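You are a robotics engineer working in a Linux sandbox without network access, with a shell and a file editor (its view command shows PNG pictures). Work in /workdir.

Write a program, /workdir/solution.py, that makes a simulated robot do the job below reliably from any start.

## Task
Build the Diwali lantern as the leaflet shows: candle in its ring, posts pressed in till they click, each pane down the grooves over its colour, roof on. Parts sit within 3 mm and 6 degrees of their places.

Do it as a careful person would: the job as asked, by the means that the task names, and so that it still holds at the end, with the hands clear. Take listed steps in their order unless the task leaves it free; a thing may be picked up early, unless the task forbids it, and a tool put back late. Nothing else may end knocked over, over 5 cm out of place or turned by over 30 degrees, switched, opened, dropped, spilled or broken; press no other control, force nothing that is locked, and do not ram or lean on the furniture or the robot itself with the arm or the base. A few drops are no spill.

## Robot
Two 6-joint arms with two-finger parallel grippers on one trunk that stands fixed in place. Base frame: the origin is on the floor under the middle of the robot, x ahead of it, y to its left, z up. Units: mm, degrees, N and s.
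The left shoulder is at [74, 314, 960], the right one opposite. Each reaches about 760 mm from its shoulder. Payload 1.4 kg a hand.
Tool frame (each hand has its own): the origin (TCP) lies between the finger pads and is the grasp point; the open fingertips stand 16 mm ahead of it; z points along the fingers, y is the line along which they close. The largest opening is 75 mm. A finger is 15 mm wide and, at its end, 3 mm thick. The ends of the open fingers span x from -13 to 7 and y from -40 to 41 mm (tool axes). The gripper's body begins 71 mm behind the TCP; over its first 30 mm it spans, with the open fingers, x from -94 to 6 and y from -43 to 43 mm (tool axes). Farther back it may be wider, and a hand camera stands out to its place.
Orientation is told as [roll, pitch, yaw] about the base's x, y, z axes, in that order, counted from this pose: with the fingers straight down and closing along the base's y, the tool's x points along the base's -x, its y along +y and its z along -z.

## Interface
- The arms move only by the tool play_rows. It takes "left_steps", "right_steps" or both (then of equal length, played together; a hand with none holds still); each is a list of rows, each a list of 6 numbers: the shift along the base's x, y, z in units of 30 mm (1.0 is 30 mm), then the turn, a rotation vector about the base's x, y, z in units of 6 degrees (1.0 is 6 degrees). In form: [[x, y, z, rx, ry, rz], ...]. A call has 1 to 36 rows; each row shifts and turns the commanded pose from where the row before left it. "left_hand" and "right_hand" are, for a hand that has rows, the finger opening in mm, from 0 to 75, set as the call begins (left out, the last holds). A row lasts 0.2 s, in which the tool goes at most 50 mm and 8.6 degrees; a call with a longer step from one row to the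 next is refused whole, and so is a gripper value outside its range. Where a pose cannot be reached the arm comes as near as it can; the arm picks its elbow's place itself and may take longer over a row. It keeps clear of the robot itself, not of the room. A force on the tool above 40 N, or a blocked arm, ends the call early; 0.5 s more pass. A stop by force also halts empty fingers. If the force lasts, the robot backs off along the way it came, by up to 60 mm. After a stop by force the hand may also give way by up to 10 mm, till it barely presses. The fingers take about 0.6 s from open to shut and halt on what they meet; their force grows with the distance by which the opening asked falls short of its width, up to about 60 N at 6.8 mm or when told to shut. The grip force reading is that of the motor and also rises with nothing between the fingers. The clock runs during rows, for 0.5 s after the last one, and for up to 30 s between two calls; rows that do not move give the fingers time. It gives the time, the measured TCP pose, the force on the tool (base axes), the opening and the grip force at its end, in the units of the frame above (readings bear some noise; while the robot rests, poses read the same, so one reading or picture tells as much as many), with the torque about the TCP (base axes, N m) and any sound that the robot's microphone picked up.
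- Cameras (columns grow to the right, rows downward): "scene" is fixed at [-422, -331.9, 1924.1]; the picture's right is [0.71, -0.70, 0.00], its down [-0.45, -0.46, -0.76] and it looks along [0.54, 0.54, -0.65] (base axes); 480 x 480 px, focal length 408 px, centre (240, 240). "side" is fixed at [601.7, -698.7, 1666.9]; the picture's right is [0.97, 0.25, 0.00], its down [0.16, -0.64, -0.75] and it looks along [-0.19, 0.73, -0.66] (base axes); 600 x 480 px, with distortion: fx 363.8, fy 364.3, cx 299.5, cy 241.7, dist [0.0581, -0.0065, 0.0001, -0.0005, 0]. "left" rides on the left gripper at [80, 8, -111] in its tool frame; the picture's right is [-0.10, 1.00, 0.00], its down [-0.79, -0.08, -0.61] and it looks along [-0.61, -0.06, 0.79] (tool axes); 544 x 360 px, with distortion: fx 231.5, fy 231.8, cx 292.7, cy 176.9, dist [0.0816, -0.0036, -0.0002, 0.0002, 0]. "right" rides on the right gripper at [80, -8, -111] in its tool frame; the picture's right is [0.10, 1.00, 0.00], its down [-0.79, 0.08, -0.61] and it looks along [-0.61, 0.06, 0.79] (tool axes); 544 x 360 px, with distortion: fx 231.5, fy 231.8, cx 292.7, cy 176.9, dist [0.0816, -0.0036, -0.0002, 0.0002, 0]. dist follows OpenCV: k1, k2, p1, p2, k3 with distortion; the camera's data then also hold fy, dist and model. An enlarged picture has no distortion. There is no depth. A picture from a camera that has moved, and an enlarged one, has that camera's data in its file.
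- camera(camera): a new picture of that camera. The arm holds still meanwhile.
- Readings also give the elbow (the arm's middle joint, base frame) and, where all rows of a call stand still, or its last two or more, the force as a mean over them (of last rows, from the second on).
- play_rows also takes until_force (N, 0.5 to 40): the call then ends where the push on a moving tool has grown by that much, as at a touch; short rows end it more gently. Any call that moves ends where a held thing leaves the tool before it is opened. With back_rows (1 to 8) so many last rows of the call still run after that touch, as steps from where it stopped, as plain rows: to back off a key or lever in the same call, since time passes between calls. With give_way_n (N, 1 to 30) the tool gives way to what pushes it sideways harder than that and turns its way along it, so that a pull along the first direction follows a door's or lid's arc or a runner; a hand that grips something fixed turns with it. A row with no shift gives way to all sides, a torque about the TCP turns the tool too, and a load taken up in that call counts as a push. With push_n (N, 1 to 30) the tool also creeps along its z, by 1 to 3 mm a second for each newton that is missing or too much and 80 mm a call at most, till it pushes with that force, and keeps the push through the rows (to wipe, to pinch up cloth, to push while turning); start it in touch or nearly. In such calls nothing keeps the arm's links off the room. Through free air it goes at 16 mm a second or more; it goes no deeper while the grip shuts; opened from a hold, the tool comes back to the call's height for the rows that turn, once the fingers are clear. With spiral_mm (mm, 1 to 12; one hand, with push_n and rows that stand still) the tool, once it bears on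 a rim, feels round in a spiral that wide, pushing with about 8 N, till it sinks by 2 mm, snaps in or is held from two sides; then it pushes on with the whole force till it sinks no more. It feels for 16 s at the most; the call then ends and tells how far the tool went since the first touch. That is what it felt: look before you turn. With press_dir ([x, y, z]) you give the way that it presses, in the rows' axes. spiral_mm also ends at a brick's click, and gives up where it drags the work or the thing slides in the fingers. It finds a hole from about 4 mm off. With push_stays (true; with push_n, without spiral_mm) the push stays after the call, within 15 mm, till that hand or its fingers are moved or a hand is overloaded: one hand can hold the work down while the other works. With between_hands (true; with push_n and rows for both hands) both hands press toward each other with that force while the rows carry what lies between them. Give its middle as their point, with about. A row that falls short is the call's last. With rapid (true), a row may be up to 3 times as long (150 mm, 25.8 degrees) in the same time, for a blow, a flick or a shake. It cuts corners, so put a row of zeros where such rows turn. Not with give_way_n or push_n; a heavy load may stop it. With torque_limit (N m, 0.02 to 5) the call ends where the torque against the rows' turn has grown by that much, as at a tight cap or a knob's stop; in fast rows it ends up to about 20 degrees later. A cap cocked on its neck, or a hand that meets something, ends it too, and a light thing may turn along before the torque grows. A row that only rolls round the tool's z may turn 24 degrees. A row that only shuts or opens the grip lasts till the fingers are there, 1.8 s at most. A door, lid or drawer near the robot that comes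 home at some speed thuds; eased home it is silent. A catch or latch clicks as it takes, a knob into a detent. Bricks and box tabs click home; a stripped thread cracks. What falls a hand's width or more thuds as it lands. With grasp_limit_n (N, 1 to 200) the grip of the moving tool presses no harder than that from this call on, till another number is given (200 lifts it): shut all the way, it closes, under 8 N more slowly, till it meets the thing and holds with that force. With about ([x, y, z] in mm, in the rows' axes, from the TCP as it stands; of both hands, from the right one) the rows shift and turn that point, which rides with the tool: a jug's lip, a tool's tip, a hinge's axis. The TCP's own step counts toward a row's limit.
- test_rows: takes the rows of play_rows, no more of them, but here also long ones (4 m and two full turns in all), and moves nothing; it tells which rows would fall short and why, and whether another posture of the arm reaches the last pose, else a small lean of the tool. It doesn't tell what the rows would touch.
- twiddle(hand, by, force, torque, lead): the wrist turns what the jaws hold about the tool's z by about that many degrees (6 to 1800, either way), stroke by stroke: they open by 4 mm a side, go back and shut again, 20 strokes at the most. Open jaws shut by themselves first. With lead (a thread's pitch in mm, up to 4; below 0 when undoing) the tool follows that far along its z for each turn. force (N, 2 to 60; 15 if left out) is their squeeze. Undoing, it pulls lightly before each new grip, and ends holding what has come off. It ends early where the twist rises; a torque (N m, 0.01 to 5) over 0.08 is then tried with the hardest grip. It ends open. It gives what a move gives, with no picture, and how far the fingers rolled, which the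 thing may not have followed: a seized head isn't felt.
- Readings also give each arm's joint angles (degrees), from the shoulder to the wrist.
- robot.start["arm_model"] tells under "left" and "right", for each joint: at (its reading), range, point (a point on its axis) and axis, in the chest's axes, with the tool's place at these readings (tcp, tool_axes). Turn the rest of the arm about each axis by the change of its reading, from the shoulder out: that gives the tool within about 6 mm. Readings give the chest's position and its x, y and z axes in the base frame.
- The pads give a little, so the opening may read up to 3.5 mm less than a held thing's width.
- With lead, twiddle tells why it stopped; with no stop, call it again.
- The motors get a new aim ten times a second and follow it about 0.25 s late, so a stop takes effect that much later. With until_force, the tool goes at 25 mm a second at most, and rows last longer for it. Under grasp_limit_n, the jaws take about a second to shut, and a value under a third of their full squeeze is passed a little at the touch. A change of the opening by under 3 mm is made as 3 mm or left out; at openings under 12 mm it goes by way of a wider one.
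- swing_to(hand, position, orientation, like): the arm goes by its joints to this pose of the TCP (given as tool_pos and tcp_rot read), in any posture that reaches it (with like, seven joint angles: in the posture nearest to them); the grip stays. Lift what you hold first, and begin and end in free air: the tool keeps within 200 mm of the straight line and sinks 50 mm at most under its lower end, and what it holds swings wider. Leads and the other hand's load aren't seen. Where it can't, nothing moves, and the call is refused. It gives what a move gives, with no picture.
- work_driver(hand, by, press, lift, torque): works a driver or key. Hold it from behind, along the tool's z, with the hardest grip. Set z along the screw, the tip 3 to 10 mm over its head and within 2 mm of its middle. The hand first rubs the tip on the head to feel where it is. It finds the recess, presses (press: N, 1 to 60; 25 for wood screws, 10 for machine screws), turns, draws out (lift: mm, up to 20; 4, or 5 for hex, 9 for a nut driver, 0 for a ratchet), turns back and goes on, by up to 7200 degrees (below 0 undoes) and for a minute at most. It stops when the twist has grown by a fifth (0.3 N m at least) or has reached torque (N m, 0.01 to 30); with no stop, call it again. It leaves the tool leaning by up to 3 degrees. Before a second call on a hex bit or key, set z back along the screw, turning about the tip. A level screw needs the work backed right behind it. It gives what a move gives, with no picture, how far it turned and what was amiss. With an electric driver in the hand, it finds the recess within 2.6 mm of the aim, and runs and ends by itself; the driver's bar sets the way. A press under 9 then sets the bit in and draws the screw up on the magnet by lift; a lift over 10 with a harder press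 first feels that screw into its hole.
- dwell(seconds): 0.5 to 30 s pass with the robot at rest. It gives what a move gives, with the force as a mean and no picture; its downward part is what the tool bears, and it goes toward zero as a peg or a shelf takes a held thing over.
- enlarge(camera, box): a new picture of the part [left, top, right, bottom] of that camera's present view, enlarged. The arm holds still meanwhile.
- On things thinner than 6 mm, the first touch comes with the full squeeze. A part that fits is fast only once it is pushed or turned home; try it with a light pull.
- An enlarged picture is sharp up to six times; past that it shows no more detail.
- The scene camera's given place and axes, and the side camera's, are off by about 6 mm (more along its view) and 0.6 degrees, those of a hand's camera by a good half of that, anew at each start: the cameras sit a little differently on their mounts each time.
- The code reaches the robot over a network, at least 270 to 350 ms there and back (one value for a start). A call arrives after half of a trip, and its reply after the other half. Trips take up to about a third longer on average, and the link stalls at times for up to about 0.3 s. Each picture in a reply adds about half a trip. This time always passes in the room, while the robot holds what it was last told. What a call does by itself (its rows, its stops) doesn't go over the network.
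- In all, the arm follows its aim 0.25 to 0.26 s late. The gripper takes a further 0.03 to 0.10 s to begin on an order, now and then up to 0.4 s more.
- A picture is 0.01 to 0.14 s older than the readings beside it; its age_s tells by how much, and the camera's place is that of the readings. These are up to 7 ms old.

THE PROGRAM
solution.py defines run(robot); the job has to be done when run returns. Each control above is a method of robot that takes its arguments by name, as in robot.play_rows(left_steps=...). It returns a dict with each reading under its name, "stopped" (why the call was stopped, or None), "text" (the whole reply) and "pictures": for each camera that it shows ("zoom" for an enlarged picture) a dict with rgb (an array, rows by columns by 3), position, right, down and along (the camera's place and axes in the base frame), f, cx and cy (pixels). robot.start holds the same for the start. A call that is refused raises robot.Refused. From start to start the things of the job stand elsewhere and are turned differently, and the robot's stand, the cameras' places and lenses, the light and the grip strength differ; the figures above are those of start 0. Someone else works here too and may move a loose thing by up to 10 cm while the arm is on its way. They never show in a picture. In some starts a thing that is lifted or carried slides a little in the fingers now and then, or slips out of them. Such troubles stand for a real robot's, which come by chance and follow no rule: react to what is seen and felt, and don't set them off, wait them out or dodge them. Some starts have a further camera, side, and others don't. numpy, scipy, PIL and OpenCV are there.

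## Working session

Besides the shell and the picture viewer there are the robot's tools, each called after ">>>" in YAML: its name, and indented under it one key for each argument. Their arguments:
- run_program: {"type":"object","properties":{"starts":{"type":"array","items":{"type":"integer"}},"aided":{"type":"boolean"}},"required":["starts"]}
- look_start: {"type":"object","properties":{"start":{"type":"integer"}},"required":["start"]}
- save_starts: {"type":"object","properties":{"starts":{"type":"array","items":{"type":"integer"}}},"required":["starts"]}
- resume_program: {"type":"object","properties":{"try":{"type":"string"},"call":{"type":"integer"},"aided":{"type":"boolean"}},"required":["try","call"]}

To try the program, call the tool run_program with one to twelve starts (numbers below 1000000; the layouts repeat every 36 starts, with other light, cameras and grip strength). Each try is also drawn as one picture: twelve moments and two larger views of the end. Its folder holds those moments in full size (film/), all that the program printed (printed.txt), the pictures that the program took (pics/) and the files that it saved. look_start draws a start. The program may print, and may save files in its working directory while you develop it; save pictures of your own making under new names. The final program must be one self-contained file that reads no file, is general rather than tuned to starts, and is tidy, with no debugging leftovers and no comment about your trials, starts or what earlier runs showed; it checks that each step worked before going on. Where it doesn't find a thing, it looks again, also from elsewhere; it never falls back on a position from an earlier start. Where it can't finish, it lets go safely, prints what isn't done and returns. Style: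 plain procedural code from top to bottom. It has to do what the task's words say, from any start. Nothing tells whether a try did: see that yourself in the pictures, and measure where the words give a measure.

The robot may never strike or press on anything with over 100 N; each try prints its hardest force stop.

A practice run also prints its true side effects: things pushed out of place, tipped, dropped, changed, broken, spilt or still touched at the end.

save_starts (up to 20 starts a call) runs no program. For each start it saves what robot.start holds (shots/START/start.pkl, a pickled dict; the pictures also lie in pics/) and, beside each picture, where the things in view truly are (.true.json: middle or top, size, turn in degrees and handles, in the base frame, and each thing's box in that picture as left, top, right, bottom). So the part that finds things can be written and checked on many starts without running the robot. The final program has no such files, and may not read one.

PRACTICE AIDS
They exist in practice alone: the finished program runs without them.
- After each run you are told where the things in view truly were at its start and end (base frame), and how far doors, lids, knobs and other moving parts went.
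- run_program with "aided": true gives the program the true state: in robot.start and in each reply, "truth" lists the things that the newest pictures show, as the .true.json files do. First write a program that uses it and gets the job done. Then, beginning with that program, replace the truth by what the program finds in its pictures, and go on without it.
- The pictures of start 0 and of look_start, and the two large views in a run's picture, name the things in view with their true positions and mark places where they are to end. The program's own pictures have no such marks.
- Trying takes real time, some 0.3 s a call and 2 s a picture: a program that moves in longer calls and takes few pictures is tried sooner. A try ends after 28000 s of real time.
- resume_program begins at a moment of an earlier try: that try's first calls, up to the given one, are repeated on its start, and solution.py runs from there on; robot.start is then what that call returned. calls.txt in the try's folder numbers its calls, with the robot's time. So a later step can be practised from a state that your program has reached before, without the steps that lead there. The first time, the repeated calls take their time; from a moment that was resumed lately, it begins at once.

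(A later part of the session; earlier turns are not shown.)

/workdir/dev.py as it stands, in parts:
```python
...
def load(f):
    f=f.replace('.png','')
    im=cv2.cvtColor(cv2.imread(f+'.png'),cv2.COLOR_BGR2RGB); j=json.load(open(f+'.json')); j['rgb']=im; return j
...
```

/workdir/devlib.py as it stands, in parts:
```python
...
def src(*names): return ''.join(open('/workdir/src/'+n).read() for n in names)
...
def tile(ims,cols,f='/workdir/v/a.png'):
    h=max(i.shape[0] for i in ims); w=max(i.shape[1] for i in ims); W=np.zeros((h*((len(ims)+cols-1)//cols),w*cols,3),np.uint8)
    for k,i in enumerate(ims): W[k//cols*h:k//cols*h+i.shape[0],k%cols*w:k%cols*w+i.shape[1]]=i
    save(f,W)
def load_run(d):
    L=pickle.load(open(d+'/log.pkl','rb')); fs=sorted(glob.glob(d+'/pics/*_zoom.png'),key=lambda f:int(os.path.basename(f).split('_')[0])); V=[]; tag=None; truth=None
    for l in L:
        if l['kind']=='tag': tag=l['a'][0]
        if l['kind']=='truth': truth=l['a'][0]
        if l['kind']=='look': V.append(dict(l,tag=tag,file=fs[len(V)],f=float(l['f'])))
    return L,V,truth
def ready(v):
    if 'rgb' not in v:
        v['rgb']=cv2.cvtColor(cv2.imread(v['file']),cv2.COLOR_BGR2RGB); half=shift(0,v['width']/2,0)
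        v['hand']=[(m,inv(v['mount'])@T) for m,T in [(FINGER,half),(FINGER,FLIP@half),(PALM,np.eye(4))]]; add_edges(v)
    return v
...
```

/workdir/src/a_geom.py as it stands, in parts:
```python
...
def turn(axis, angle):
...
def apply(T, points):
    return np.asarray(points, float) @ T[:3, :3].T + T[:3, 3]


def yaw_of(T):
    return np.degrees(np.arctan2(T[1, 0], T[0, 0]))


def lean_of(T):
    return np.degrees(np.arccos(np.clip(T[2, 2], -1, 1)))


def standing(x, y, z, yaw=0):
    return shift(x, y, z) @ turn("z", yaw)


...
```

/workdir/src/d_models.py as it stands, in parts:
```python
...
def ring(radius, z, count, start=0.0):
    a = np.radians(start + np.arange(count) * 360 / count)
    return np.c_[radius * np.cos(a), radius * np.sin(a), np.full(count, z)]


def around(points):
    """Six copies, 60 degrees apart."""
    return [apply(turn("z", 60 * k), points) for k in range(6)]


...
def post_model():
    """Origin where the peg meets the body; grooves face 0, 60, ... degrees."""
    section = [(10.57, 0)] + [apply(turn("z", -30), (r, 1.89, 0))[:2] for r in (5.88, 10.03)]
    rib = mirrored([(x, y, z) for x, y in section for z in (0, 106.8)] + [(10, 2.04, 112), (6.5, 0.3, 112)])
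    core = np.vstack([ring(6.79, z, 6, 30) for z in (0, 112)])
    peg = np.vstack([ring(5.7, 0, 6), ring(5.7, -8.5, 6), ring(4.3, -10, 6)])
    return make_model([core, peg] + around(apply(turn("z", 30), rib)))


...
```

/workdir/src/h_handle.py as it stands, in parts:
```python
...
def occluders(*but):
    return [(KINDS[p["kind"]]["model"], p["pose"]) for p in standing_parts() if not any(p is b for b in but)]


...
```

```bash
cd /workdir && cat src/h_handle.py src/i_survey.py p3.py src/z_dbg.py devlib.py
```

```text
# ---------------------------------------------------------------- handling

class Trouble(Exception):
    """A step did not work."""


def part_of(kind):
    return next(p for p in PARTS if p["kind"] == kind)


def level(T):
    return standing(*T[:3, 3], yaw_of(T))


def set_base(T):
    """Notes where the base is, and with it all that is built on it."""
    for part in PARTS:
        if part["seat"] is not None:
            part["pose"] = level(T) @ part["seat"]


def occluders(*but):
    return [(KINDS[p["kind"]]["model"], p["pose"]) for p in standing_parts() if not any(p is b for b in but)]


def extent(part, low=-20, high=200):
    """Points that span the part between two of its own heights."""
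    points = KINDS[part["kind"]]["model"]["samples"][:, :3]
    return apply(part["pose"], points[(points[:, 2] > low) & (points[:, 2] < high)])


def checked(reply):
    if reply["stopped"]:
        raise Trouble("a move was cut short: " + reply["stopped"])
    return reply


def travel(robot, hand, T, **options):
    """Takes the empty hand to a pose by way of a height that clears the parts."""
    safe = columns_of(standing_parts())[:, 2].max() + 50
    poses = [raised(hand, P, safe) for P in (tool(hand), T)] + [T]
    poses = [P for P, last in zip(poses, [tool(hand)] + poses) if norm(difference(last, P)) > 2]
    if poses:
        checked(move(robot, hand, poses, **options))


def park(robot, hand):
    travel(robot, hand, shift(290, 430 * HANDS[hand], 1000) @ pointing(25 * HANDS[hand], 10))


def check_standing(robot, hand, part, span=8):
    """Measures a standing part in a close picture; says whether it is there."""
    kind = part["kind"]
    view = look(robot, hand, extent(part), 14)
    others = occluders(part) + [(FIXTURES[kind], part["pose"])] * (kind in FIXTURES)
    model, spin = KINDS[kind]["model"], 0 if kind == "candle" else 4
    T, share, _ = fit([view], model, part["pose"], [5, 5, 2, 0.7, 0.7, 3], [span, span, 3, 0, 0, spin], 1.2, others=others)
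    dbg("standing", kind, view["id"], part["pose"], T, share)  #DBG
    if share > 0.45:
        part["pose"] = T
    return share > 0.45


def take(robot, hand, part, tilt, spin):
    """Looks at the part from just above it, comes down round it and grips it."""
    kind = KINDS[part["kind"]]
    grip = grip_on(part["kind"], tilt, spin)
    drop = max(c[2] for c in kind["columns"]) - kind["grip"] + 24
    for _ in range(3):
        before = part["pose"]
        travel(robot, hand, shift(0, 0, drop) @ level(before) @ grip, **{hand + "_hand": kind["opening"]})
        if not check_standing(robot, hand, part):
            raise Trouble("the %s is not where it was" % part["kind"])
        if norm(difference(before, part["pose"])[:2]) < 7:
            break
    checked(land(robot, hand, level(part["pose"]) @ grip, drop - 8, free=part["kind"] != "base"))
    reply = set_fingers(robot, hand, 0, grasp_limit_n=kind["force"])
    if abs(ARMS[hand]["width"] - kind["width"] + 1) > 3.5:
        let_go(robot, hand, part)
        raise Trouble("the fingers missed the " + part["kind"])
    part["grip"] = inv(part["pose"]) @ tool(hand)
    centred = apply(inv(part["grip"]), (0, 0, kind["grip"]))[1]
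    part["grip"] = part["grip"] @ shift(0, centred, 0)
    ARMS[hand]["load"] = part


def let_go(robot, hand, part):
    """Takes the strain off the arm, opens the fingers and rises clear."""
    glide(robot, hand, [ARMS[hand]["q"]] * 2)
    set_fingers(robot, hand, KINDS[part["kind"]]["opening"])
    ARMS[hand]["load"] = None
    move(robot, hand, [raised(hand, shift(0, 0, 25) @ tool(hand), 0)], 12)


def check_held(robot, hand, part, view=None):
    """Measures how the part sits in the fingers. Returns the covariance, in the part's axes."""
    part["pose"] = tool(hand) @ inv(part["grip"])
    view = view or look(robot, hand, extent(part), 20)
    model, pads = KINDS[part["kind"]]["model"], part["pose"] @ grip_on(part["kind"], 0)
    pads[:3, :3] = level(tool(hand) @ DOWN)[:3, :3]
    for spans, step in (([2, 1, 4, 0, 2, 0], 1.0), ([8, 1, 30, 0, 12, 0], 1.6)):
        T = fit([view], model, part["pose"], [3, 1.5, 3, 2, 3, 2], spans, step, pads)[0]
        T, share, spread = fit([view], model, T, [3, 3, 3, 2, 2, 2], None, 0.6)
        dbg("held", part["kind"], view["id"], part["pose"], T, share)  #DBG
        if share > 0.55:
            part["pose"], part["grip"] = T, inv(T) @ tool(hand)
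            return spread
    raise Trouble("the %s is not seen in the fingers" % part["kind"])


def lantern():
    """The base with the posts that are in it: these parts, and their joint model."""
    parts = [p for p in PARTS if p["seat"] is not None and p["kind"] in ("base", "post")]
    return parts, combine([(KINDS[p["kind"]]["model"], p["seat"]) for p in parts])


def along_ray(view, T):
    """The covariance, in T's axes, that a small error of scale adds to a fit."""
    ray = np.r_[apply(inv(T), view["pose"][:3, 3]), 0, 0, 0] * 0.003
    return np.outer(ray, ray) + np.diag([0.08] * 3 + [0.15] * 3) ** 2


def measure(robot, hand, part, seat):
    """Where the held part is, seen from its seat: both hands' cameras measure it against the lantern."""
    base, model = part_of("base"), KINDS[part["kind"]]["model"]
    built, frame = lantern()
    part["pose"] = tool(hand) @ inv(part["grip"])
    near = look(robot, hand, np.vstack([extent(part), apply(part["pose"], ring(50, -15, 8))]), 6)
    far = look(robot, OTHER[hand], np.vstack([extent(p) for p in built] + [extent(part, high=60)]), 4)
    spreads = [check_held(robot, hand, part, near)]
    T, share, spread = fit([far], model, part["pose"], [3, 3, 3, 1, 1, 1], [5, 5, 4, 0, 0, 0], 1.2, others=occluders(part))
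    poses, spreads = [part["pose"], T], spreads + [spread if share > 0.4 else 100 * np.eye(6)]
    information, total, shares = np.zeros((6, 6)), np.zeros(6), []
    for view, P, spread in zip((near, far), poses, spreads):
        B, seen, doubt = fit([view], frame, base["pose"], [3, 3, 3, 0.6, 0.6, 1], [5, 5, 3, 0, 0, 0], 1.2, P, occluders(*built))
        if seen < 0.45:
            B, doubt = base["pose"], np.diag([3, 3, 3, 0.6, 0.6, 1]) ** 2
        weight = inv(spread + doubt + along_ray(view, P))
        x = difference(np.eye(4), inv(B @ seat) @ P)
        information, total, shares = information + weight, total + weight @ x, shares + [seen]
        dbg("measure", part["kind"], view["id"], P, B, share, seen, x, np.sqrt(np.diag(inv(weight))))  #DBG
    if max(shares) < 0.45:
        raise Trouble("the base is not where it was")
    x = np.linalg.solve(information, total)
    set_base(part["pose"] @ inv(pose_of(x)) @ inv(seat))
    dbg("fused", part["kind"], x, np.sqrt(np.diag(inv(information))))  #DBG
    return x


def line_up(robot, hand, part, seat, hover):
    """Brings the held part to hover over its seat. Returns the tool's pose that would seat it."""
    goal = part_of("base")["pose"] @ seat @ part["grip"]
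    for _ in range(5):
        checked(land(robot, hand, shift(0, 0, hover) @ goal, 8))
        x = measure(robot, hand, part, seat)
        goal = part["pose"] @ inv(pose_of(x)) @ part["grip"]
        if norm(x[:2]) < 2.5 and abs(x[2] - hover) < 4 and norm(x[3:]) < 1.5:
            return goal
    raise Trouble("the %s would not line up" % part["kind"])


def above(hand, goal):
    return tool(hand)[2, 3] - goal[2, 3]


def press(robot, hand, goal):
    """Pushes a post down ever harder; says whether it clicked."""
    for force in (6, 12, 18, 24, 30, 34):
        aim = shift(0, 0, -above(hand, goal) - 1) @ tool(hand)
        reply = glide(robot, hand, [joints_for(hand, aim)] * 3, 3, push=force)
        dbg("press", force, above(hand, goal), reply["heard"], reply["stopped"])  #DBG
        if "click" in reply["heard"] or reply["stopped"]:
            return "click" in reply["heard"]
    return False


def check_seated(robot, hand, part, seat, span=3):
    """How far a part is off its seat, as this hand's camera shows it; None if it is not there."""
    base, (built, frame) = part_of("base"), lantern()
    part["pose"] = base["pose"] @ seat
    view = look(robot, hand, np.vstack([extent(p) for p in built + [part]]), 4)
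    B, seen, _ = fit([view], frame, base["pose"], [3, 3, 3, 0.6, 0.6, 1], [6, 6, 3, 0, 0, 2], 1.2, others=occluders(*built))
    T, share, _ = fit([view], KINDS[part["kind"]]["model"], B @ seat, [1, 1, 5, 1, 1, 2], [0, 0, span, 0, 0, 0], 1.0,
                      others=[(model, B @ inv(base["pose"]) @ P) for model, P in occluders(part)])
    x = difference(np.eye(4), inv(B @ seat) @ T)
    dbg("seated", part["kind"], view["id"], T, B, share, seen, x)  #DBG
    return x if min(share, seen) > 0.4 else None


def fit_part(robot, hand, part, seat):
    """Carries a part to its seat on the lantern and puts it in."""
    name, base = part["kind"], part_of("base")
    hover, entry, release = SEATING[name]
    low = shift(0, 0, release) @ base["pose"] @ seat
    _, tilt, here, there = plan_carry(hand, part, low, 35, max(hover - release, 80))
    seat, grip = seat @ turn("z", there - here), grip_on(name, tilt, here)
    columns = columns_of(standing_parts(part))
    inward = way_out(hand, name, shift(0, 0, release) @ base["pose"] @ seat, grip, max(hover - release, 80), columns)[0]
    work = inward + [part["pose"] @ grip, shift(0, 0, hover - release) @ inward[0]]
    dbg("plan", name, _, tilt, here, there)  #DBG
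    travel(robot, OTHER[hand], plan_watch(OTHER[hand], apply(base["pose"] @ seat, (0, 0, hover - 8)), work), **{OTHER[hand] + "_hand": 75})
    take(robot, hand, part, tilt, here)
    outward = way_out(hand, name, part["pose"], part["grip"], 35, columns)[0]
    checked(move(robot, hand, outward[1:2], 12))
    checked(move(robot, hand, outward[2:]))
    check_held(robot, hand, part)
    inward = way_out(hand, name, shift(0, 0, release) @ base["pose"] @ seat, part["grip"], max(hover - release + 12, 80), columns)[0]
    checked(move(robot, hand, inward[:0:-1]))
    for _ in range(5):
        goal = line_up(robot, hand, part, seat, hover)
        checked(land(robot, hand, shift(0, 0, entry) @ goal, hover - entry - 4, free=False))
        dbg("entry", name, above(hand, goal) - entry, difference(goal, tool(hand)))  #DBG
        if above(hand, goal) - entry < 4:
            break
        checked(move(robot, hand, [shift(0, 0, hover + 4) @ tool(hand)], 8))
    else:
        raise Trouble("the %s would not go in" % name)
    if name == "post" and not press(robot, hand, goal):
        raise Trouble("the post did not click")
    if name == "pane":
        checked(move(robot, hand, [shift(0, 0, release) @ goal], 8))
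        dbg("lowered", name, above(hand, goal) - release, difference(goal, tool(hand)))  #DBG
    let_go(robot, hand, part)
    check_seated(robot, OTHER[hand], part, seat)
    part["seat"] = seat


def move_base(robot, goal):
    """Slides the base by its ring to where both arms reach all round it."""
    base = part_of("base")
    plans = {hand: plan_carry(hand, base, goal, 35, 35) for hand in HANDS}
    hand = max(HANDS, key=lambda h: plans[h][0] - 0.3 * abs(plans[h][1] - 5))
    _, tilt, here, there = plans[hand]
    dbg("plan", "base", hand, plans)  #DBG
    take(robot, hand, base, tilt, here)
    start, spin = level(base["pose"]), wrap(yaw_of(goal) - yaw_of(base["pose"]), 60)
    there = standing(*goal[:2, 3], start[2, 3] + 0.5, yaw_of(start))
    checked(move(robot, hand, [there @ base["grip"], there @ turn("z", spin) @ base["grip"]], 10))
    set_base(tool(hand) @ inv(base["grip"]))
    let_go(robot, hand, base)
    if not check_standing(robot, hand, base):
        raise Trouble("the base is not where it was put")
    set_base(base["pose"])
    park(robot, hand)


# ---------------------------------------------------------------- survey

def sight_base(robot, hand, B, sightings):
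    """Looks at the base from five very different postures and notes each sighting."""
    b, columns = B[:3, 3], np.array([(0, 0, 0, 1.0)])
    poses = [viewpoint(hand, b, bearing(hand, b) + d, tilt, distance, roll)
             for d, tilt, distance, roll in itertools.product((-35, 0, 35), (5, 20, 35), (300, 360), (-12, 12))]
    poses = [T for T in poses if slack(hand, T, columns) > 8 and T[2, 3] > b[2] + 180]
    Q = np.array([inverse(hand, T) for T in poses])
    chosen = [norm(Q - Q.mean(0), axis=1).argmax()]
    while len(chosen) < 5:
        chosen.append(np.min([norm(Q - Q[k], axis=1) for k in chosen], 0).argmax())
    for k in sorted(chosen, key=lambda k: Q[k, 5]):
        move(robot, hand, [poses[k]])
        view = look(robot, hand, b + ring(115, 0, 8))
        T = find_base(view, [b[2]])
        if T is not None:
            T, _, spread = fit([view], BASE, T, [15, 15, 15, 4, 4, 4])
            sightings.append((hand, view["q"], inv(view["pose"]) @ T, spread))
            b = T[:3, 3]


def get_bearings(robot):
    """Calibrates the cameras and the arms on the fingers and the base. Returns the base's pose."""
    for hand in HANDS:
        park(robot, hand)
    B, sightings = None, []
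    for hand, side in HANDS.items():
        mounted = False
        for x, y, heading, tilt in ((330, 200, -25, 15), (290, 130, -15, 0), (370, 200, -35, 10), (300, 260, -50, 5)):
            move(robot, hand, [shift(x, y * side, 1005) @ pointing(heading * side, tilt)], **{hand + "_hand": 75})
            mounted = mounted or fit_mount(look(robot, hand, apply(tool(hand), [(0, 50, 20), (0, -50, 20), (0, 0, -15)])), hand)
            view = look(robot, hand)
            view["white"] = ARMS[hand]["white"] = white_of(view)
            B = find_base(view, range(700, 850, 35)) if B is None else B
            if mounted and B is not None:
                sight_base(robot, hand, B, sightings)
                break
        park(robot, hand)
    if min(sum(s[0] == hand for s in sightings) for hand in HANDS) < 3:
        raise Trouble("the base was not found")
    return calibrate(sightings)


def things(r,n): return sorted([t for t in r['truth'] if n in t['name']],key=lambda t:t['centre'])
def run(robot):
  import pickle
  try:
    wake(robot); st=robot.start; dbg('truth',st['truth'])
    B=get_bearings(robot)
    b=things(st,'base')[0]; B=B@turn('z',60*round((b['yaw']-yaw_of(B))/60)); G=B@inv(standing(*b['centre'][:2],767,b['yaw'])); dbg('gauge',G)
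    def add(kind,T,colour=None): PARTS.append(dict(kind=kind,pose=G@T,seat=None,colour=colour)); return PARTS[-1]
    base=add('base',inv(G)@B); base['seat']=np.eye(4)
    c=things(st,'candle')[0]; candle=add('candle',standing(*c['centre'][:2],753))
    c=things(st,'roof')[0]; roof=add('roof',standing(*c['centre'][:2],753,c['yaw']))
    posts=[add('post',standing(*c['centre'][:2],767,0)) for c in sorted(things(st,'post'),key=lambda c:(c['centre'][0],-c['centre'][1]))]
    panes=[add('pane',standing(*c['centre'][:2],753,0),c['name'].split()[0]) for c in things(st,'pane')]
    for h,s in HANDS.items():
        t=B[:3,3]+(40,210*s,20)
        for d in (-35,0,35):
            C=[viewpoint(h,t,bearing(h,t)+d,tilt,dist) for tilt in(5,15,25,35) for dist in (400,360,320)]
            T=max(C,key=lambda T:min(slack(h,T,columns_of([])),T[2,3]-B[2,3]-170,8)+T[2,3]/1000)
            move(robot,h,[T]); dbg('tag','survey'); look(robot,h); dbg('tag','x')
        park(robot,h)
    x=max(340,panes[0]['pose'][0,3]+40); y=np.clip(0,panes[0]['pose'][1,3]+130,posts[1]['pose'][1,3]-120)
    move_base(robot,standing(x,y,B[2,3],bearing('right',(x,y))))
    travel(robot,'right',viewpoint('right',base['pose'][:3,3],bearing('right',base['pose'][:3,3]),15,330))
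    v=look(robot,'right',extent(base)); m=colour_maps(v)
    marks=[max(HUES,key=lambda c:sample(m[c],project(v,apply(base['pose']@turn('z',60*k),[(49,y,0) for y in(-8,0,8)]))).sum()) for k in range(6)]; print(marks)
    fit_part(robot,'left',candle,np.eye(4))
    for p,s in zip(posts,sorted(SOCKETS,key=lambda s:-norm(apply(base['pose'],s)[:2]-(60,300)))):
        fit_part(robot,'left',p,standing(*s,30))
    free=list(range(6))
    for p in panes:
        k=min([k for k in free if marks[k]==p['colour']],key=lambda k:norm((base['pose']@turn('z',60*k)@shift(60,0,0))[:2,3]-(60,-300))); free.remove(k)
        fit_part(robot,'right',p,turn('z',60*k)@shift(60.62,0,0))
    fit_part(robot,'right',roof,shift(0,0,103))
    for h in HANDS: park(robot,h)
  except Trouble as e: print('TROUBLE',e)
  finally:
    pickle.dump(LOG,open('log.pkl','wb'))


LOG = []
def dbg(kind, *a):
    if kind == 'play':
        h, r = a; LOG.append(dict(kind=kind, h=h, cmd=ARMS[h]['command'].copy(), tool=tool(h), r={k: v for k, v in r.items() if k != 'pictures'}))
    elif kind == 'look':
        h, v = a; v['id'] = sum(l['kind'] == 'look' for l in LOG)
        LOG.append(dict(kind=kind, h=h, width=ARMS[h]['width'], mount=ARMS[h]['mount'].copy(), **{k: np.copy(v[k]) for k in ('pose', 'f', 'q', 'centre', 'id')}))
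    else:
        LOG.append(dict(kind=kind, a=a))
import sys,json,pickle,glob,os
def src(*names): return ''.join(open('/workdir/src/'+n).read() for n in names)
def view_from(f):
    f=f.replace('.png',''); j=json.load(open(f+'.json')); rgb=cv2.cvtColor(cv2.imread(f+'.png'),cv2.COLOR_BGR2RGB)
    if 'dist' in j:
        K=np.array([[j['f'],0,j['cx']],[0,j['fy'],j['cy']],[0,0,1]]); K2=K.copy(); K2[1,1]=K[0,0]; rgb=cv2.undistort(rgb,K,np.array(j['dist']),None,K2)
    T=np.eye(4); u,_,v=np.linalg.svd(np.array([j['right'],j['down'],j['along']]).T); T[:3,:3]=u@v; T[:3,3]=j['position']
    V=dict(rgb=rgb,pose=T,f=j['f'],centre=np.array([j['cx'],j['cy']]),hand=[]); add_edges(V); return V
def draw(view,items,s=2,others=()):
    im=cv2.resize(view['rgb'],None,fx=s,fy=s,interpolation=cv2.INTER_CUBIC)
    for m,T,*col in items:
        p,d=visible(view,m,T,others)
        if not len(p): continue
        uv,n=outline(view,T,p,d); g,c=nearest_edges(view,uv,n,1.5)
        for q,nn,gg,cc in zip(uv,n,g,c):
            t=np.array([nn[1],-nn[0]])*1.5/s; a,b=[tuple((((q+k*t)+.5)*s*16-8).astype(int).tolist()) for k in(-1,1)]
            cv2.line(im,a,b,col[0] if col else ((0,255,255) if abs(gg)<1 and cc>.2 else (0,0,255)),1,cv2.LINE_AA,4)
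    return im
def save(f,im): cv2.imwrite(f,cv2.cvtColor(np.clip(im,0,255).astype(np.uint8),cv2.COLOR_RGB2BGR))
def tile(ims,cols,f='/workdir/v/a.png'):
    h=max(i.shape[0] for i in ims); w=max(i.shape[1] for i in ims); W=np.zeros((h*((len(ims)+cols-1)//cols),w*cols,3),np.uint8)
    for k,i in enumerate(ims): W[k//cols*h:k//cols*h+i.shape[0],k%cols*w:k%cols*w+i.shape[1]]=i
    save(f,W)
def load_run(d):
    L=pickle.load(open(d+'/log.pkl','rb')); fs=sorted(glob.glob(d+'/pics/*_zoom.png'),key=lambda f:int(os.path.basename(f).split('_')[0])); V=[]; tag=None; truth=None
    for l in L:
        if l['kind']=='tag': tag=l['a'][0]
        if l['kind']=='truth': truth=l['a'][0]
        if l['kind']=='look': V.append(dict(l,tag=tag,file=fs[len(V)],f=float(l['f'])))
    return L,V,truth
def ready(v):
    if 'rgb' not in v:
        v['rgb']=cv2.cvtColor(cv2.imread(v['file']),cv2.COLOR_BGR2RGB); half=shift(0,v['width']/2,0)
        v['hand']=[(m,inv(v['mount'])@T) for m,T in [(FINGER,half),(FINGER,FLIP@half),(PALM,np.eye(4))]]; add_edges(v)
    return v
def things(t,n): return sorted([x for x in t if n in x['name']],key=lambda t:t['centre'])
def paramfit(fn,p,items,rounds=4,prior=2.0,trust=(15,15,15,4,4,4),radius=0.7):
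    """items: dicts with views (list), T"""
    from scipy.spatial import cKDTree
    p=dict(p); names=list(p)
    for r in range(rounds):
        M=fn(**p); D=[]
        for n in names:
            S=fn(**dict(p,**{n:p[n]+1e-3}))['samples']; key=lambda s:np.c_[s[:,:3],abs(s[:,3:6])]
            dd,i=cKDTree(key(S)).query(key(M['samples'])); D.append(np.where(dd[:,None]<.06,(S[i,:3]-M['samples'][:,:3])/1e-3,0))
        tree=cKDTree(M['samples'][:,:6]); H=np.eye(len(names))/prior**2; g=np.zeros(len(names)); sh=[]
        for it in items:
            tr=np.array(it.get('trust',trust),float)
            it['T'],s,_=fit(it['views'],M,it['T'],tr,others=it.get('others',())); T=it['T']; sh.append(s); it['share']=s; A=0;b=0
            for v in it['views']:
                pts,dirs=visible(v,M,T,it.get('others',()))
                if len(pts)<5: continue
                idx=tree.query(np.c_[pts,dirs])[1]; uv,n=outline(v,T,pts,dirs); px=v['f']/norm(apply(T,pts.mean(0))-v['pose'][:3,3])
                gap,c=nearest_edges(v,uv,n,max(radius*px,1.5)); sc=max(.5*radius*px,.6); w=.25*c/(1+(gap/sc)**2)**2/sc**2
                J=[((project(v,apply(T@N,pts))-uv)*n).sum(1)/.01 for N in pose_of(.01*np.eye(6))]+[((project(v,apply(T,pts+.01*d[idx]))-uv)*n).sum(1)/.01 for d in D]
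                J=np.array(J).T; A=A+J.T@(J*w[:,None]); b=b+J.T@(w*gap)
            if np.ndim(A)==0: continue
            K=A[6:,:6]@inv(A[:6,:6]+np.diag(1/tr**2)); H+=A[6:,6:]-K@A[:6,6:]; g+=b[6:]-K@b[:6]
        dx=np.linalg.solve(H,g)*1.3
        for n,d in zip(names,dx): p[n]+=d
        print(' '.join('%s=%.2f'%(n,p[n]) for n in names),'share %.2f'%np.mean(sh))
    print('sd',np.sqrt(np.diag(inv(H))).round(2)); return p
```

```bash
cd /workdir && python - <<'E'
s=open('src/d_models.py').read()
s=s.replace('"""Origin where the peg meets the body; grooves face 0, 60, ... degrees."""','"""Origin where the peg meets the body; grooves face 30, 90, ... degrees."""')
s=s.replace("core = np.vstack([ring(6.79, z, 6, 30) for z in (0, 112)])","core = np.vstack([ring(6.79, z, 6) for z in (0, 112)])")
s=s.replace("peg = np.vstack([ring(5.7, 0, 6), ring(5.7, -8.5, 6), ring(4.3, -10, 6)])","peg = np.vstack([ring(5.7, 0, 6, 30), ring(5.7, -8.5, 6, 30), ring(4.3, -10, 6, 30)])")
s=s.replace('around(apply(turn("z", 30), rib))','around(rib)')
open('src/d_models.py','w').write(s)
s=open('p3.py').read()
s=s.replace("standing(*c['centre'][:2],767,0)","standing(*c['centre'][:2],767,30)").replace("standing(*s,30)","standing(*s,0)")
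open('p3.py','w').write(s)
E
cat > mk.sh <<'E'
#!/bin/bash
cd /workdir; cat src/a_geom.py src/b_arm.py src/c_vision.py src/d_models.py src/e_find.py src/f_calib.py src/g_plan.py src/h_handle.py src/i_survey.py ${1:-p3.py} src/z_dbg.py > solution.py; python -c "import solution" && wc -l solution.py
E
chmod +x mk.sh; ./mk.sh; cat lay.py | head -30; python lay.py | head -40
```

```text
1159 solution.py
import json,glob,numpy as np
def layout(s):
    T={}
    for f in glob.glob(f'shots/{s}/pics/*.true.json'):
        for t in json.load(open(f))['things']: T[(t['name'],tuple(t['centre']))]=t
    T=[T[k] for k in sorted(T,key=lambda k:k[1])]
    g=lambda n:[t for t in T if n in t['name']]
    return dict(base=g('base')[0],roof=g('roof')[0],candle=g('candle')[0],posts=g('post'),panes=g('pane'))
```

>>> run_program:
  starts: [0]
  aided: true

```text
start 0: the program crashed; ended at 80 s after 46 calls; force stops 0; side effects: none; picture: runs/013_start0/film.png
truly, at the start (base frame, mm): lantern base middle [423.0, 85.0, 764.0], turned -102.0 degrees; battery candle middle [369.0, 431.0, 784.0], turned 135.0 degrees; pink lantern pane middle [346.0, -86.0, 807.0], turned -90.0 degrees; yellow lantern pane middle [446.0, -86.0, 807.0], turned -90.0 degrees; green lantern pane middle [496.0, -86.0, 807.0], turned -90.0 degrees; pink lantern pane middle [546.0, -86.0, 807.0], turned -90.0 degrees; yellow lantern pane middle [596.0, -86.0, 807.0], turned -90.0 degrees; green lantern pane middle [396.0, -86.0, 807.0], turned -90.0 degrees; lantern roof middle [478.0, -256.0, 790.0], turned -103.0 degrees; lantern post middle [401.0, 249.0, 818.0], turned -90.0 degrees; lantern post middle [471.0, 249.0, 818.0], turned -90.0 degrees; lantern post middle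 [541.0, 249.0, 818.0], turned -90.0 degrees; lantern post middle [401.0, 309.0, 818.0], turned -90.0 degrees; lantern post middle [471.0, 309.0, 818.0], turned -90.0 degrees; lantern post middle [541.0, 309.0, 818.0], turned -90.0 degrees; teacloth middle [495.0, 583.0, 768.0], its own corners [[462.0, 568.0, 745.0], [531.0, 512.0, 746.0], [575.0, 652.0, 746.0], [405.0, 635.0, 746.0]], 29% lying open
truly, at the end (base frame, mm): lantern base middle [423.0, 85.0, 764.0], turned -102.0 degrees; battery candle middle [369.0, 431.0, 784.0], turned 135.0 degrees; pink lantern pane middle [346.0, -86.0, 807.0], turned -90.0 degrees; yellow lantern pane middle [446.0, -86.0, 807.0], turned -90.0 degrees; green lantern pane middle [496.0, -86.0, 807.0], turned -90.0 degrees; pink lantern pane middle [546.0, -86.0, 807.0], turned -90.0 degrees; yellow lantern pane middle [596.0, -86.0, 807.0], turned -90.0 degrees; green lantern pane middle [396.0, -86.0, 807.0], turned -90.0 degrees; lantern roof middle [478.0, -256.0, 790.0], turned -103.0 degrees; lantern post middle [401.0, 249.0, 818.0], turned -90.0 degrees; lantern post middle [471.0, 249.0, 818.0], turned -90.0 degrees; lantern post middle [541.0, 249.0, 818.0], turned -90.0 degrees; lantern post middle [401.0, 309.0, 818.0], turned -90.0 degrees; lantern post middle [471.0, 309.0, 818.0], turned -90.0 degrees; lantern post middle [541.0, 309.0, 818.0], turned -90.0 degrees; cream parts board middle [471.0, 79.0, 759.0], turned -90.0 degrees
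Traceback (most recent call last):
  File "solution.py", line 1133, in run
    move_base(robot,standing(x,y,B[2,3],bearing('right',(x,y))))
    ~~~~~~~~~^^^^^^^^^^^^^^^^^^^^^^^^^^^^^^^^^^^^^^^^^^^^^^^^^^^
  File "solution.py", line 1056, in move_base
    take(robot, hand, base, tilt, here)
    ~~~~^^^^^^^^^^^^^^^^^^^^^^^^^^^^^^^
  File "solution.py", line 893, in take
    if not check_standing(robot, hand, part):
           ~~~~~~~~~~~~~~^^^^^^^^^^^^^^^^^^^
  File "solution.py", line 876, in check_standing
    others = occluders(part) + [(FIXTURES[kind], part["pose"])] * (kind in FIXTURES)
                                 ~~~~~~~~^^^^^^
KeyError: 'base'
```

```bash
cd /workdir && python - <<'E'
s=open('src/h_handle.py').read()
s=s.replace('others = occluders(part) + [(FIXTURES[kind], part["pose"])] * (kind in FIXTURES)','others = occluders(part) + ([(FIXTURES[kind], part["pose"])] if kind in FIXTURES else [])')
open('src/h_handle.py','w').write(s)
E
./mk.sh
cat > show.py <<'E'
import sys,pickle,numpy as np,glob
np.set_printoptions(precision=1,suppress=True,linewidth=200)
exec(open('/workdir/src/a_geom.py').read())
d=sorted(glob.glob('/workdir/runs/'+sys.argv[1]+'*'))[-1]; kinds=sys.argv[2].split(',') if len(sys.argv)>2 else None
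L=pickle.load(open(d+'/log.pkl','rb')); n=0
def f(a):
    if isinstance(a,np.ndarray) and a.shape==(4,4): return 'P(%.1f %.1f %.1f y%.1f l%.1f)'%(*a[:3,3],yaw_of(a),lean_of(a))
    if isinstance(a,np.ndarray): return str(a) if a.size<20 else '[%d rms %.2f]'%(a.size,np.sqrt((a**2).mean()))
    if isinstance(a,float): return '%.2f'%a
    return str(a)[:200]
lo,hi=(int(sys.argv[3]),int(sys.argv[4])) if len(sys.argv)>4 else (0,10**9)
for l in L:
    k=l['kind']
    if k in('play','look'): n+=1
    if not lo<=n<=hi: continue
    if k=='play':
        r=l['r']; h=l['h']
        if (kinds and 'play' in kinds) or r['stopped'] or 'heard' in r['text'] or 'out of reach' in r['text']:
            print(n,'play',h,'t%.0f'%r['time_s'],l['tool'][:3,3],'F',np.array(r[h+'_ft_force']),'w',r[h+'_grip_width'],r['stopped'],[x for x in r['text'].splitlines() if x.startswith('heard') or 'out of reach' in x])
    elif k=='look':
        if kinds and 'look' in kinds: print(n,'look',l['h'],l['id'])
    elif k not in('truth','tag') and (not kinds or k in kinds or 'all' in kinds): print(n,k,*[f(a) for a in l['a']])
E
```

```text
1159 solution.py
```

>>> run_program:
  starts: [0]
  aided: true

```text
start 0: the program ran to its end; ended at 183 s after 95 calls; force stops 0; side effects: kandil post is still touched; picture: runs/014_start0/film.png
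truly, at the start (base frame, mm): lantern base middle [423.0, 85.0, 764.0], turned -102.0 degrees; battery candle middle [369.0, 431.0, 784.0], turned 135.0 degrees; pink lantern pane middle [346.0, -86.0, 807.0], turned -90.0 degrees; yellow lantern pane middle [446.0, -86.0, 807.0], turned -90.0 degrees; green lantern pane middle [496.0, -86.0, 807.0], turned -90.0 degrees; pink lantern pane middle [546.0, -86.0, 807.0], turned -90.0 degrees; yellow lantern pane middle [596.0, -86.0, 807.0], turned -90.0 degrees; green lantern pane middle [396.0, -86.0, 807.0], turned -90.0 degrees; lantern roof middle [478.0, -256.0, 790.0], turned -103.0 degrees; lantern post middle [401.0, 249.0, 818.0], turned -90.0 degrees; lantern post middle [471.0, 249.0, 818.0], turned -90.0 degrees; lantern post middle [541.0, 249.0, 818.0], turned -90.0 degrees; lantern post middle [401.0, 309.0, 818.0], turned -90.0 degrees; lantern post middle [471.0, 309.0, 818.0], turned -90.0 degrees; lantern post middle [541.0, 309.0, 818.0], turned -90.0 degrees; teacloth middle [495.0, 583.0, 768.0], its own corners [[462.0, 568.0, 745.0], [531.0, 512.0, 746.0], [575.0, 652.0, 746.0], [405.0, 635.0, 746.0]], 29% lying open
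truly, at the end (base frame, mm): lantern base middle [389.0, 58.0, 764.0], turned -86.0 degrees; battery candle middle [390.0, 58.0, 798.0], turned 78.0 degrees; pink lantern pane middle [354.0, -89.0, 807.0], turned -89.0 degrees; yellow lantern pane middle [454.0, -87.0, 807.0], turned -89.0 degrees; green lantern pane middle [504.0, -87.0, 807.0], turned -89.0 degrees; pink lantern pane middle [554.0, -87.0, 807.0], turned -89.0 degrees; yellow lantern pane middle [604.0, -86.0, 807.0], turned -89.0 degrees; green lantern pane middle [404.0, -88.0, 807.0], turned -89.0 degrees; lantern roof middle [484.0, -257.0, 790.0], turned -102.0 degrees; lantern post middle [403.0, 247.0, 818.0], turned -89.0 degrees; lantern post middle [473.0, 248.0, 818.0], turned -89.0 degrees; lantern post middle [543.0, 248.0, 818.0], turned -89.0 degrees; lantern post middle [428.0, 0.0, 818.0], turned -146.0 degrees; lantern post middle [473.0, 308.0, 818.0], turned -89.0 degrees; lantern post middle [543.0, 308.0, 818.0], turned -89.0 degrees; cream parts board middle [475.0, 78.0, 759.0], turned -89.0 degrees
['green', 'pink', 'yellow', 'green', 'pink', 'yellow']
TROUBLE the post did not click
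```

```bash
cd /workdir && python show.py 014 && ls runs/014_start0 runs/014_start0/film
```

```text
30 calib [ -1.4   0.2   0.1  -1.8   0.3  -2.5  -1.4   0.1   1.1   1.7  -2.    0.5  -2.1 -25.7  -5.9   0.9] [72 rms 0.64]
30 gauge P(3.2 -3.1 -2.3 y-1.0 l0.0)
44 plan base right {'left': (np.float64(14.946163228421248), 20, 75, 270), 'right': (np.float64(14.985412248499328), 20, 150, 0)}
46 standing base 20 P(427.7 74.2 764.7 y-103.0 l0.0) P(426.8 74.6 766.4 y-103.1 l0.6) 0.87
53 standing base 21 P(390.4 47.2 766.2 y-84.6 l0.0) P(391.1 48.0 766.3 y-87.6 l0.5) 0.84
56 plan candle 14.93 20 15 45
59 standing candle 23 P(380.0 421.1 750.7 y-1.0 l0.0) P(380.3 421.5 749.2 y-0.6 l0.5) 0.64
64 held candle 24 P(379.3 420.4 893.6 y-0.6 l0.6) P(378.4 420.0 894.0 y-0.6 l0.9) 0.71
68 held candle 25 P(389.8 49.7 784.0 y-57.5 l0.5) P(389.5 49.6 783.9 y-57.4 l0.7) 0.62
68 measure candle 25 P(389.5 49.6 783.9 y-57.4 l0.7) P(391.0 48.0 764.8 y-87.5 l0.1) 0.91 0.87 [-2.1 -0.4 19.1 -0.3  0.7  0.1] [0.5 0.2 0.4 0.3 0.3 1.8]
68 measure candle 26 P(390.4 48.9 786.1 y-57.4 l0.5) P(393.2 47.5 765.4 y-87.7 l0.2) 0.91 0.85 [-2.6 -1.5 20.7 -0.5  0.4  0.3] [0.6 2.  1.8 0.9 0.9 1. ]
68 fused candle [-2.8 -0.5 19.8 -0.3  0.6  0.3] [0.2 0.2 0.2 0.3 0.3 0.9]
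71 held candle 27 P(391.3 47.7 782.3 y-57.5 l0.1) P(391.3 47.7 782.4 y-57.3 l0.1) 0.62
71 measure candle 27 P(391.3 47.7 782.4 y-57.3 l0.1) P(392.0 47.7 764.8 y-87.4 l0.3) 0.93 0.86 [-0.3 -0.6 17.6 -0.2  0.3  0.1] [0.5 0.2 0.4 0.3 0.3 1.8]
71 measure candle 28 P(391.2 47.5 784.4 y-57.4 l0.3) P(393.1 47.6 765.4 y-87.7 l0.2) 0.93 0.86 [-0.9 -1.6 19.  -0.4 -0.1  0.3] [0.6 2.  1.8 0.9 0.8 1. ]
71 fused candle [-1.1 -0.7 18.3 -0.2  0.2  0.2] [0.2 0.2 0.2 0.3 0.3 0.9]
72 entry candle 2.96 [ 0.5  0.   2.   0.  -0.1 -0. ]
76 seated candle 29 P(393.3 47.5 768.7 y-57.8 l0.3) P(393.3 47.5 765.4 y-87.8 l0.2) 0.51 0.87 [-0.   0.   3.3  0.  -0.1 -0. ]
76 plan post 14.13 20 0 60
79 standing post 30 P(409.8 298.5 764.7 y29.0 l0.0) P(409.7 301.0 764.1 y29.2 l0.7) 0.81
84 held post 31 P(407.9 302.2 902.0 y29.3 l1.0) P(408.3 301.5 901.8 y29.1 l0.8) 0.76
88 held post 32 P(429.8 -11.5 784.2 y-27.6 l0.2) P(429.4 -11.3 784.4 y-27.4 l0.3) 0.77
88 measure post 32 P(429.4 -11.3 784.4 y-27.4 l0.3) P(393.9 47.9 765.1 y-87.4 l0.2) 0.63 0.98 [-1.7 -1.2 19.1 -0.2  0.4  0.1] [0.6 0.2 0.8 0.4 0.5 0.6]
88 measure post 33 P(425.5 -12.6 782.0 y-27.2 l0.9) P(389.7 48.1 762.7 y-87.4 l0.1) 0.63 0.72 [-0.9 -2.3 19.1 -0.3  0.9  0.2] [0.5 1.8 1.6 0.9 0.3 0.7]
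88 fused post [-1.1 -1.2 18.3 -0.1  0.9  0.2] [0.1 0.2 0.3 0.3 0.2 0.5]
89 entry post -0.52 [-0.2  0.5  1.5 -0.   0.1  0.2]
90 press 6 0.28  None
91 press 12 -0.63  None
92 play left t175 [427.   -8.4 855.5] F [-2.3  1.4 20.5] w 19.2 None ['heard: snap']
92 press 18 -2.36 heard: snap None
93 press 24 -4.74  None
94 press 30 -9.74  None
95 press 34 -10.21  None
runs/014_start0:
calls.txt
film
film.png
log.pkl
pics
printed.txt
solution.py

runs/014_start0/film:
00_0s.png
01_12s.png
02_30s.png
03_43s.png
04_61s.png
05_74s.png
06_93s.png
07_107s.png
08_126s.png
09_141s.png
10_169s.png
11_183s.png
```

View /workdir/runs/014_start0/film.png

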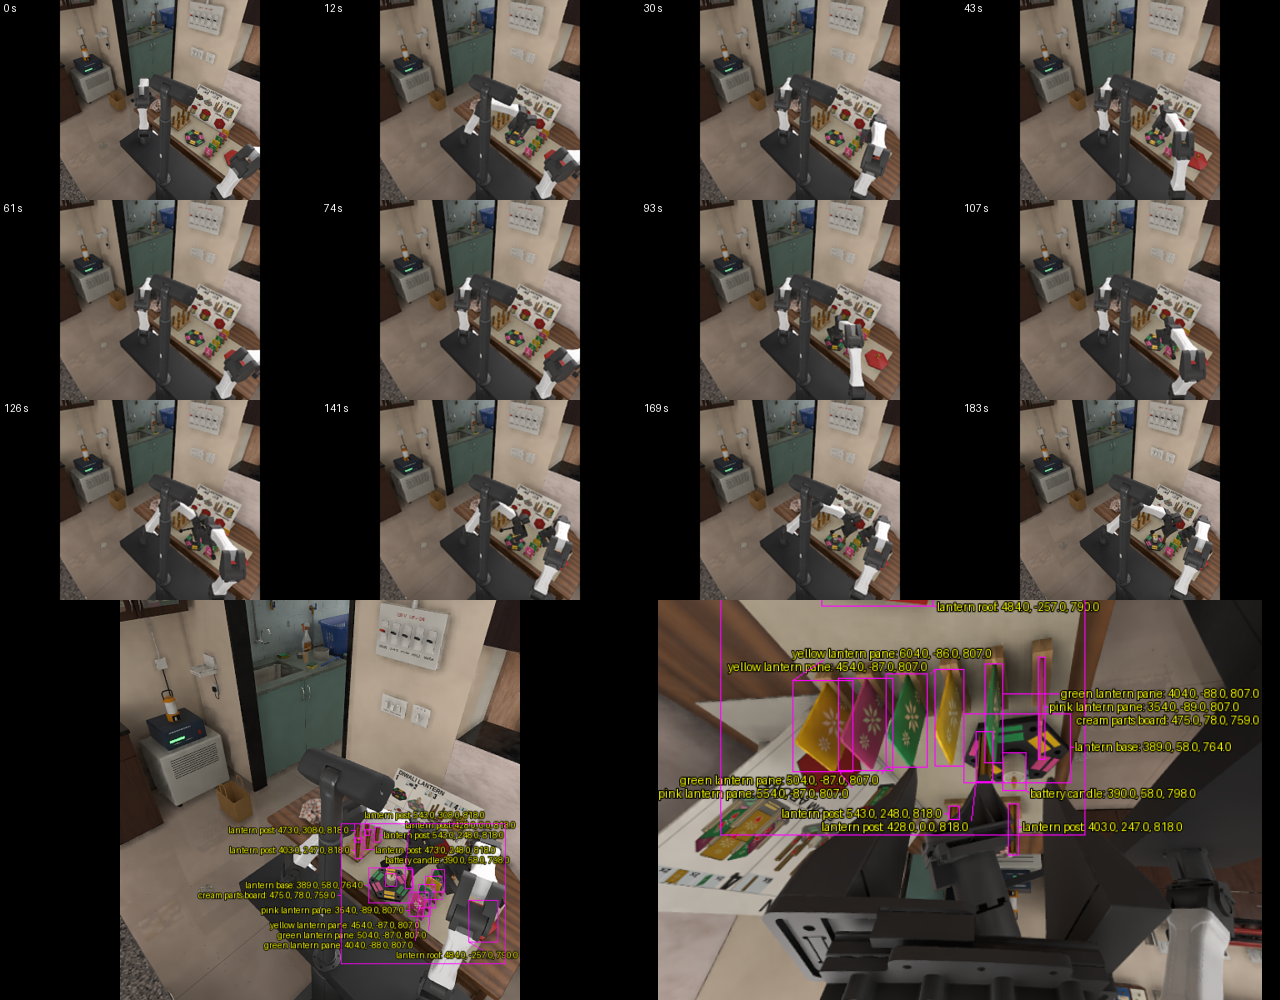

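```bash
cd /workdir && python show.py 014 play,look,plan 40 100 | cut -c1-150; cat > t40.py <<'E'
exec(open('devlib.py').read()); exec(src('a_geom.py','b_arm.py','c_vision.py','d_models.py','e_find.py','g_plan.py','z_dbg.py'))
d=sorted(glob.glob('runs/'+sys.argv[1]+'*'))[-1]; L,V,truth=load_run(d)
ids=[int(a) for a in sys.argv[3:]]
ims=[]
for i in ids:
    im=ready(V[i])['rgb'].copy(); cv2.putText(im,str(i)+V[i]['h'][0],(3,16),0,.6,(0,255,255),2); ims.append(im)
tile(ims,int(sys.argv[2]))
E
python t40.py 014 3 19 20 21 22 23 24 26 29 31 32 33
```

```text
40 play right t68 [ 373.8 -177.5 1040.1] F [-0.3  0.4  0.3] w 75.0 None []
41 look right 18
42 play right t70 [ 389.9 -260.4 1020.1] F [1.1 0.2 0.9] w 75.0 None []
43 look right 19
44 play right t74 [ 289.6 -429.1  999.9] F [ 1.9 -0.5  0.6] w 75.0 None []
44 plan base right {'left': (np.float64(14.946163228421248), 20, 75, 270), 'right': (np.float64(14.985412248499328), 20, 150, 0)}
45 play right t80 [424.1  72.5 813.3] F [-2.7 -3.6  1.2] w 64.0 None []
46 look right 20
47 play right t84 [424.3  72.1 784.5] F [ 0.  -0.1  0.3] w 64.0 None []
48 play right t86 [423.   73.  784.3] F [-0.6 -0.9  2.1] w 46.8 None []
49 play right t90 [388.9  43.4 784. ] F [-8.9  1.  -1.5] w 46.8 None []
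50 play right t91 [388.7  44.1 784. ] F [-3.7 -2.1  1.5] w 46.8 None []
51 play right t93 [387.3  43.6 783.7] F [-3.4 -0.1 -0.1] w 63.8 None []
52 play right t94 [386.8  43.1 806. ] F [-0.3 -0.4 -0.7] w 63.8 None []
53 look right 21
54 play right t100 [ 290.8 -430.3 1000.5] F [ 1.  -1.4  1.6] w 63.8 None []
55 play right t104 [346.8   0.8 964.6] F [ 0.4 -0.2 -0.1] w 63.8 None []
56 look right 22
56 plan candle 14.93 20 15 45
57 play right t107 [269.4 -84.6 962.1] F [1.4 1.9 0.5] w 74.8 None []
58 play left t109 [376.5 419.6 840.3] F [0.  0.1 0.8] w 66.0 None []
59 look left 23
60 play left t113 [376.6 419.7 778.7] F [-0.7 -0.4  0.5] w 66.0 None []
61 play left t116 [376.3 420.2 777.8] F [-1.1 -0.4  1.5] w 36.4 None []
62 play left t118 [375.4 419.8 811.7] F [ 0.2  0.5 -2.3] w 36.4 None []
63 play left t119 [375.4 419.1 922.2] F [ 1.9  0.5 -2.8] w 36.4 None []
64 look left 24
65 play left t124 [388.2  49.4 873.4] F [0.3 0.  0.3] w 36.4 None []
66 play left t126 [387.7  51.9 812.2] F [-0.9  0.3  0.1] w 36.4 None []
67 look left 25
68 look right 26
69 play left t130 [389.3  50.2 810.6] F [-0.5 -0.2 -0.7] w 36.4 None []
70 look left 27
71 look right 28
72 play left t133 [390.9  49.7 794.2] F [ 0.3 -1.1  1.5] w 36.4 None []
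73 play left t135 [390.9  49.7 794.2] F [0.1 0.  0.3] w 36.4 None []
74 play left t137 [391.3  49.8 793.9] F [1.2 0.  0.6] w 65.6 None []
75 play left t138 [392.2  49.6 818.7] F [-0.6  0.2 -0.4] w 65.6 None []
76 look right 29
76 plan post 14.13 20 0 60
77 play right t141 [ 390.3 -190.9  960.7] F [-3.2  0.2 -2. ] w 74.8 None []
78 play left t146 [408.7 297.1 905.4] F [1.2 0.3 1.6] w 45.6 None []
79 look left 30
80 play left t149 [407.7 298.9 856.9] F [-0.6 -0.3  1.9] w 45.6 None []
81 play left t152 [407.4 299.2 855.8] F [ 0.6 -1.3  2.7] w 19.2 None []
82 play left t153 [405.9 298.4 888.5] F [-0.6 -0.1 -1.8] w 19.2 None []
83 play left t155 [406.3 299.5 993.7] F [-2.4  0.3 -1.6] w 19.2 None []
84 look left 31
85 play left t159 [427.5 -12.3 936.1] F [-0.6 -0.8  0.8] w 19.2 None []
86 play left t162 [428.7 -10.4 876.1] F [0.7 0.2 0.5] w 19.2 None []
87 look left 32
88 look right 33
89 play left t165 [428.9  -9.  859.3] F [ 0.9 -0.3  1.5] w 19.2 None []
90 play left t169 [428.4  -8.5 858.1] F [-1.1 -0.3  9.1] w 19.2 None []
91 play left t172 [427.9  -8.6 857.2] F [-1.4 -1.  15.8] w 19.2 None []
92 play left t175 [427.   -8.4 855.5] F [-2.3  1.4 20.5] w 19.2 None ['heard: snap']
93 play left t178 [425.3  -7.2 853.1] F [-2.8  1.8 24.6] w 19.2 None []
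94 play left t180 [423.2  -6.  848.1] F [-1.   0.1 28. ] w 19.2 None []
95 play left t183 [422.8  -5.7 847.6] F [-2.5  1.7 30. ] w 19.2 None []
```

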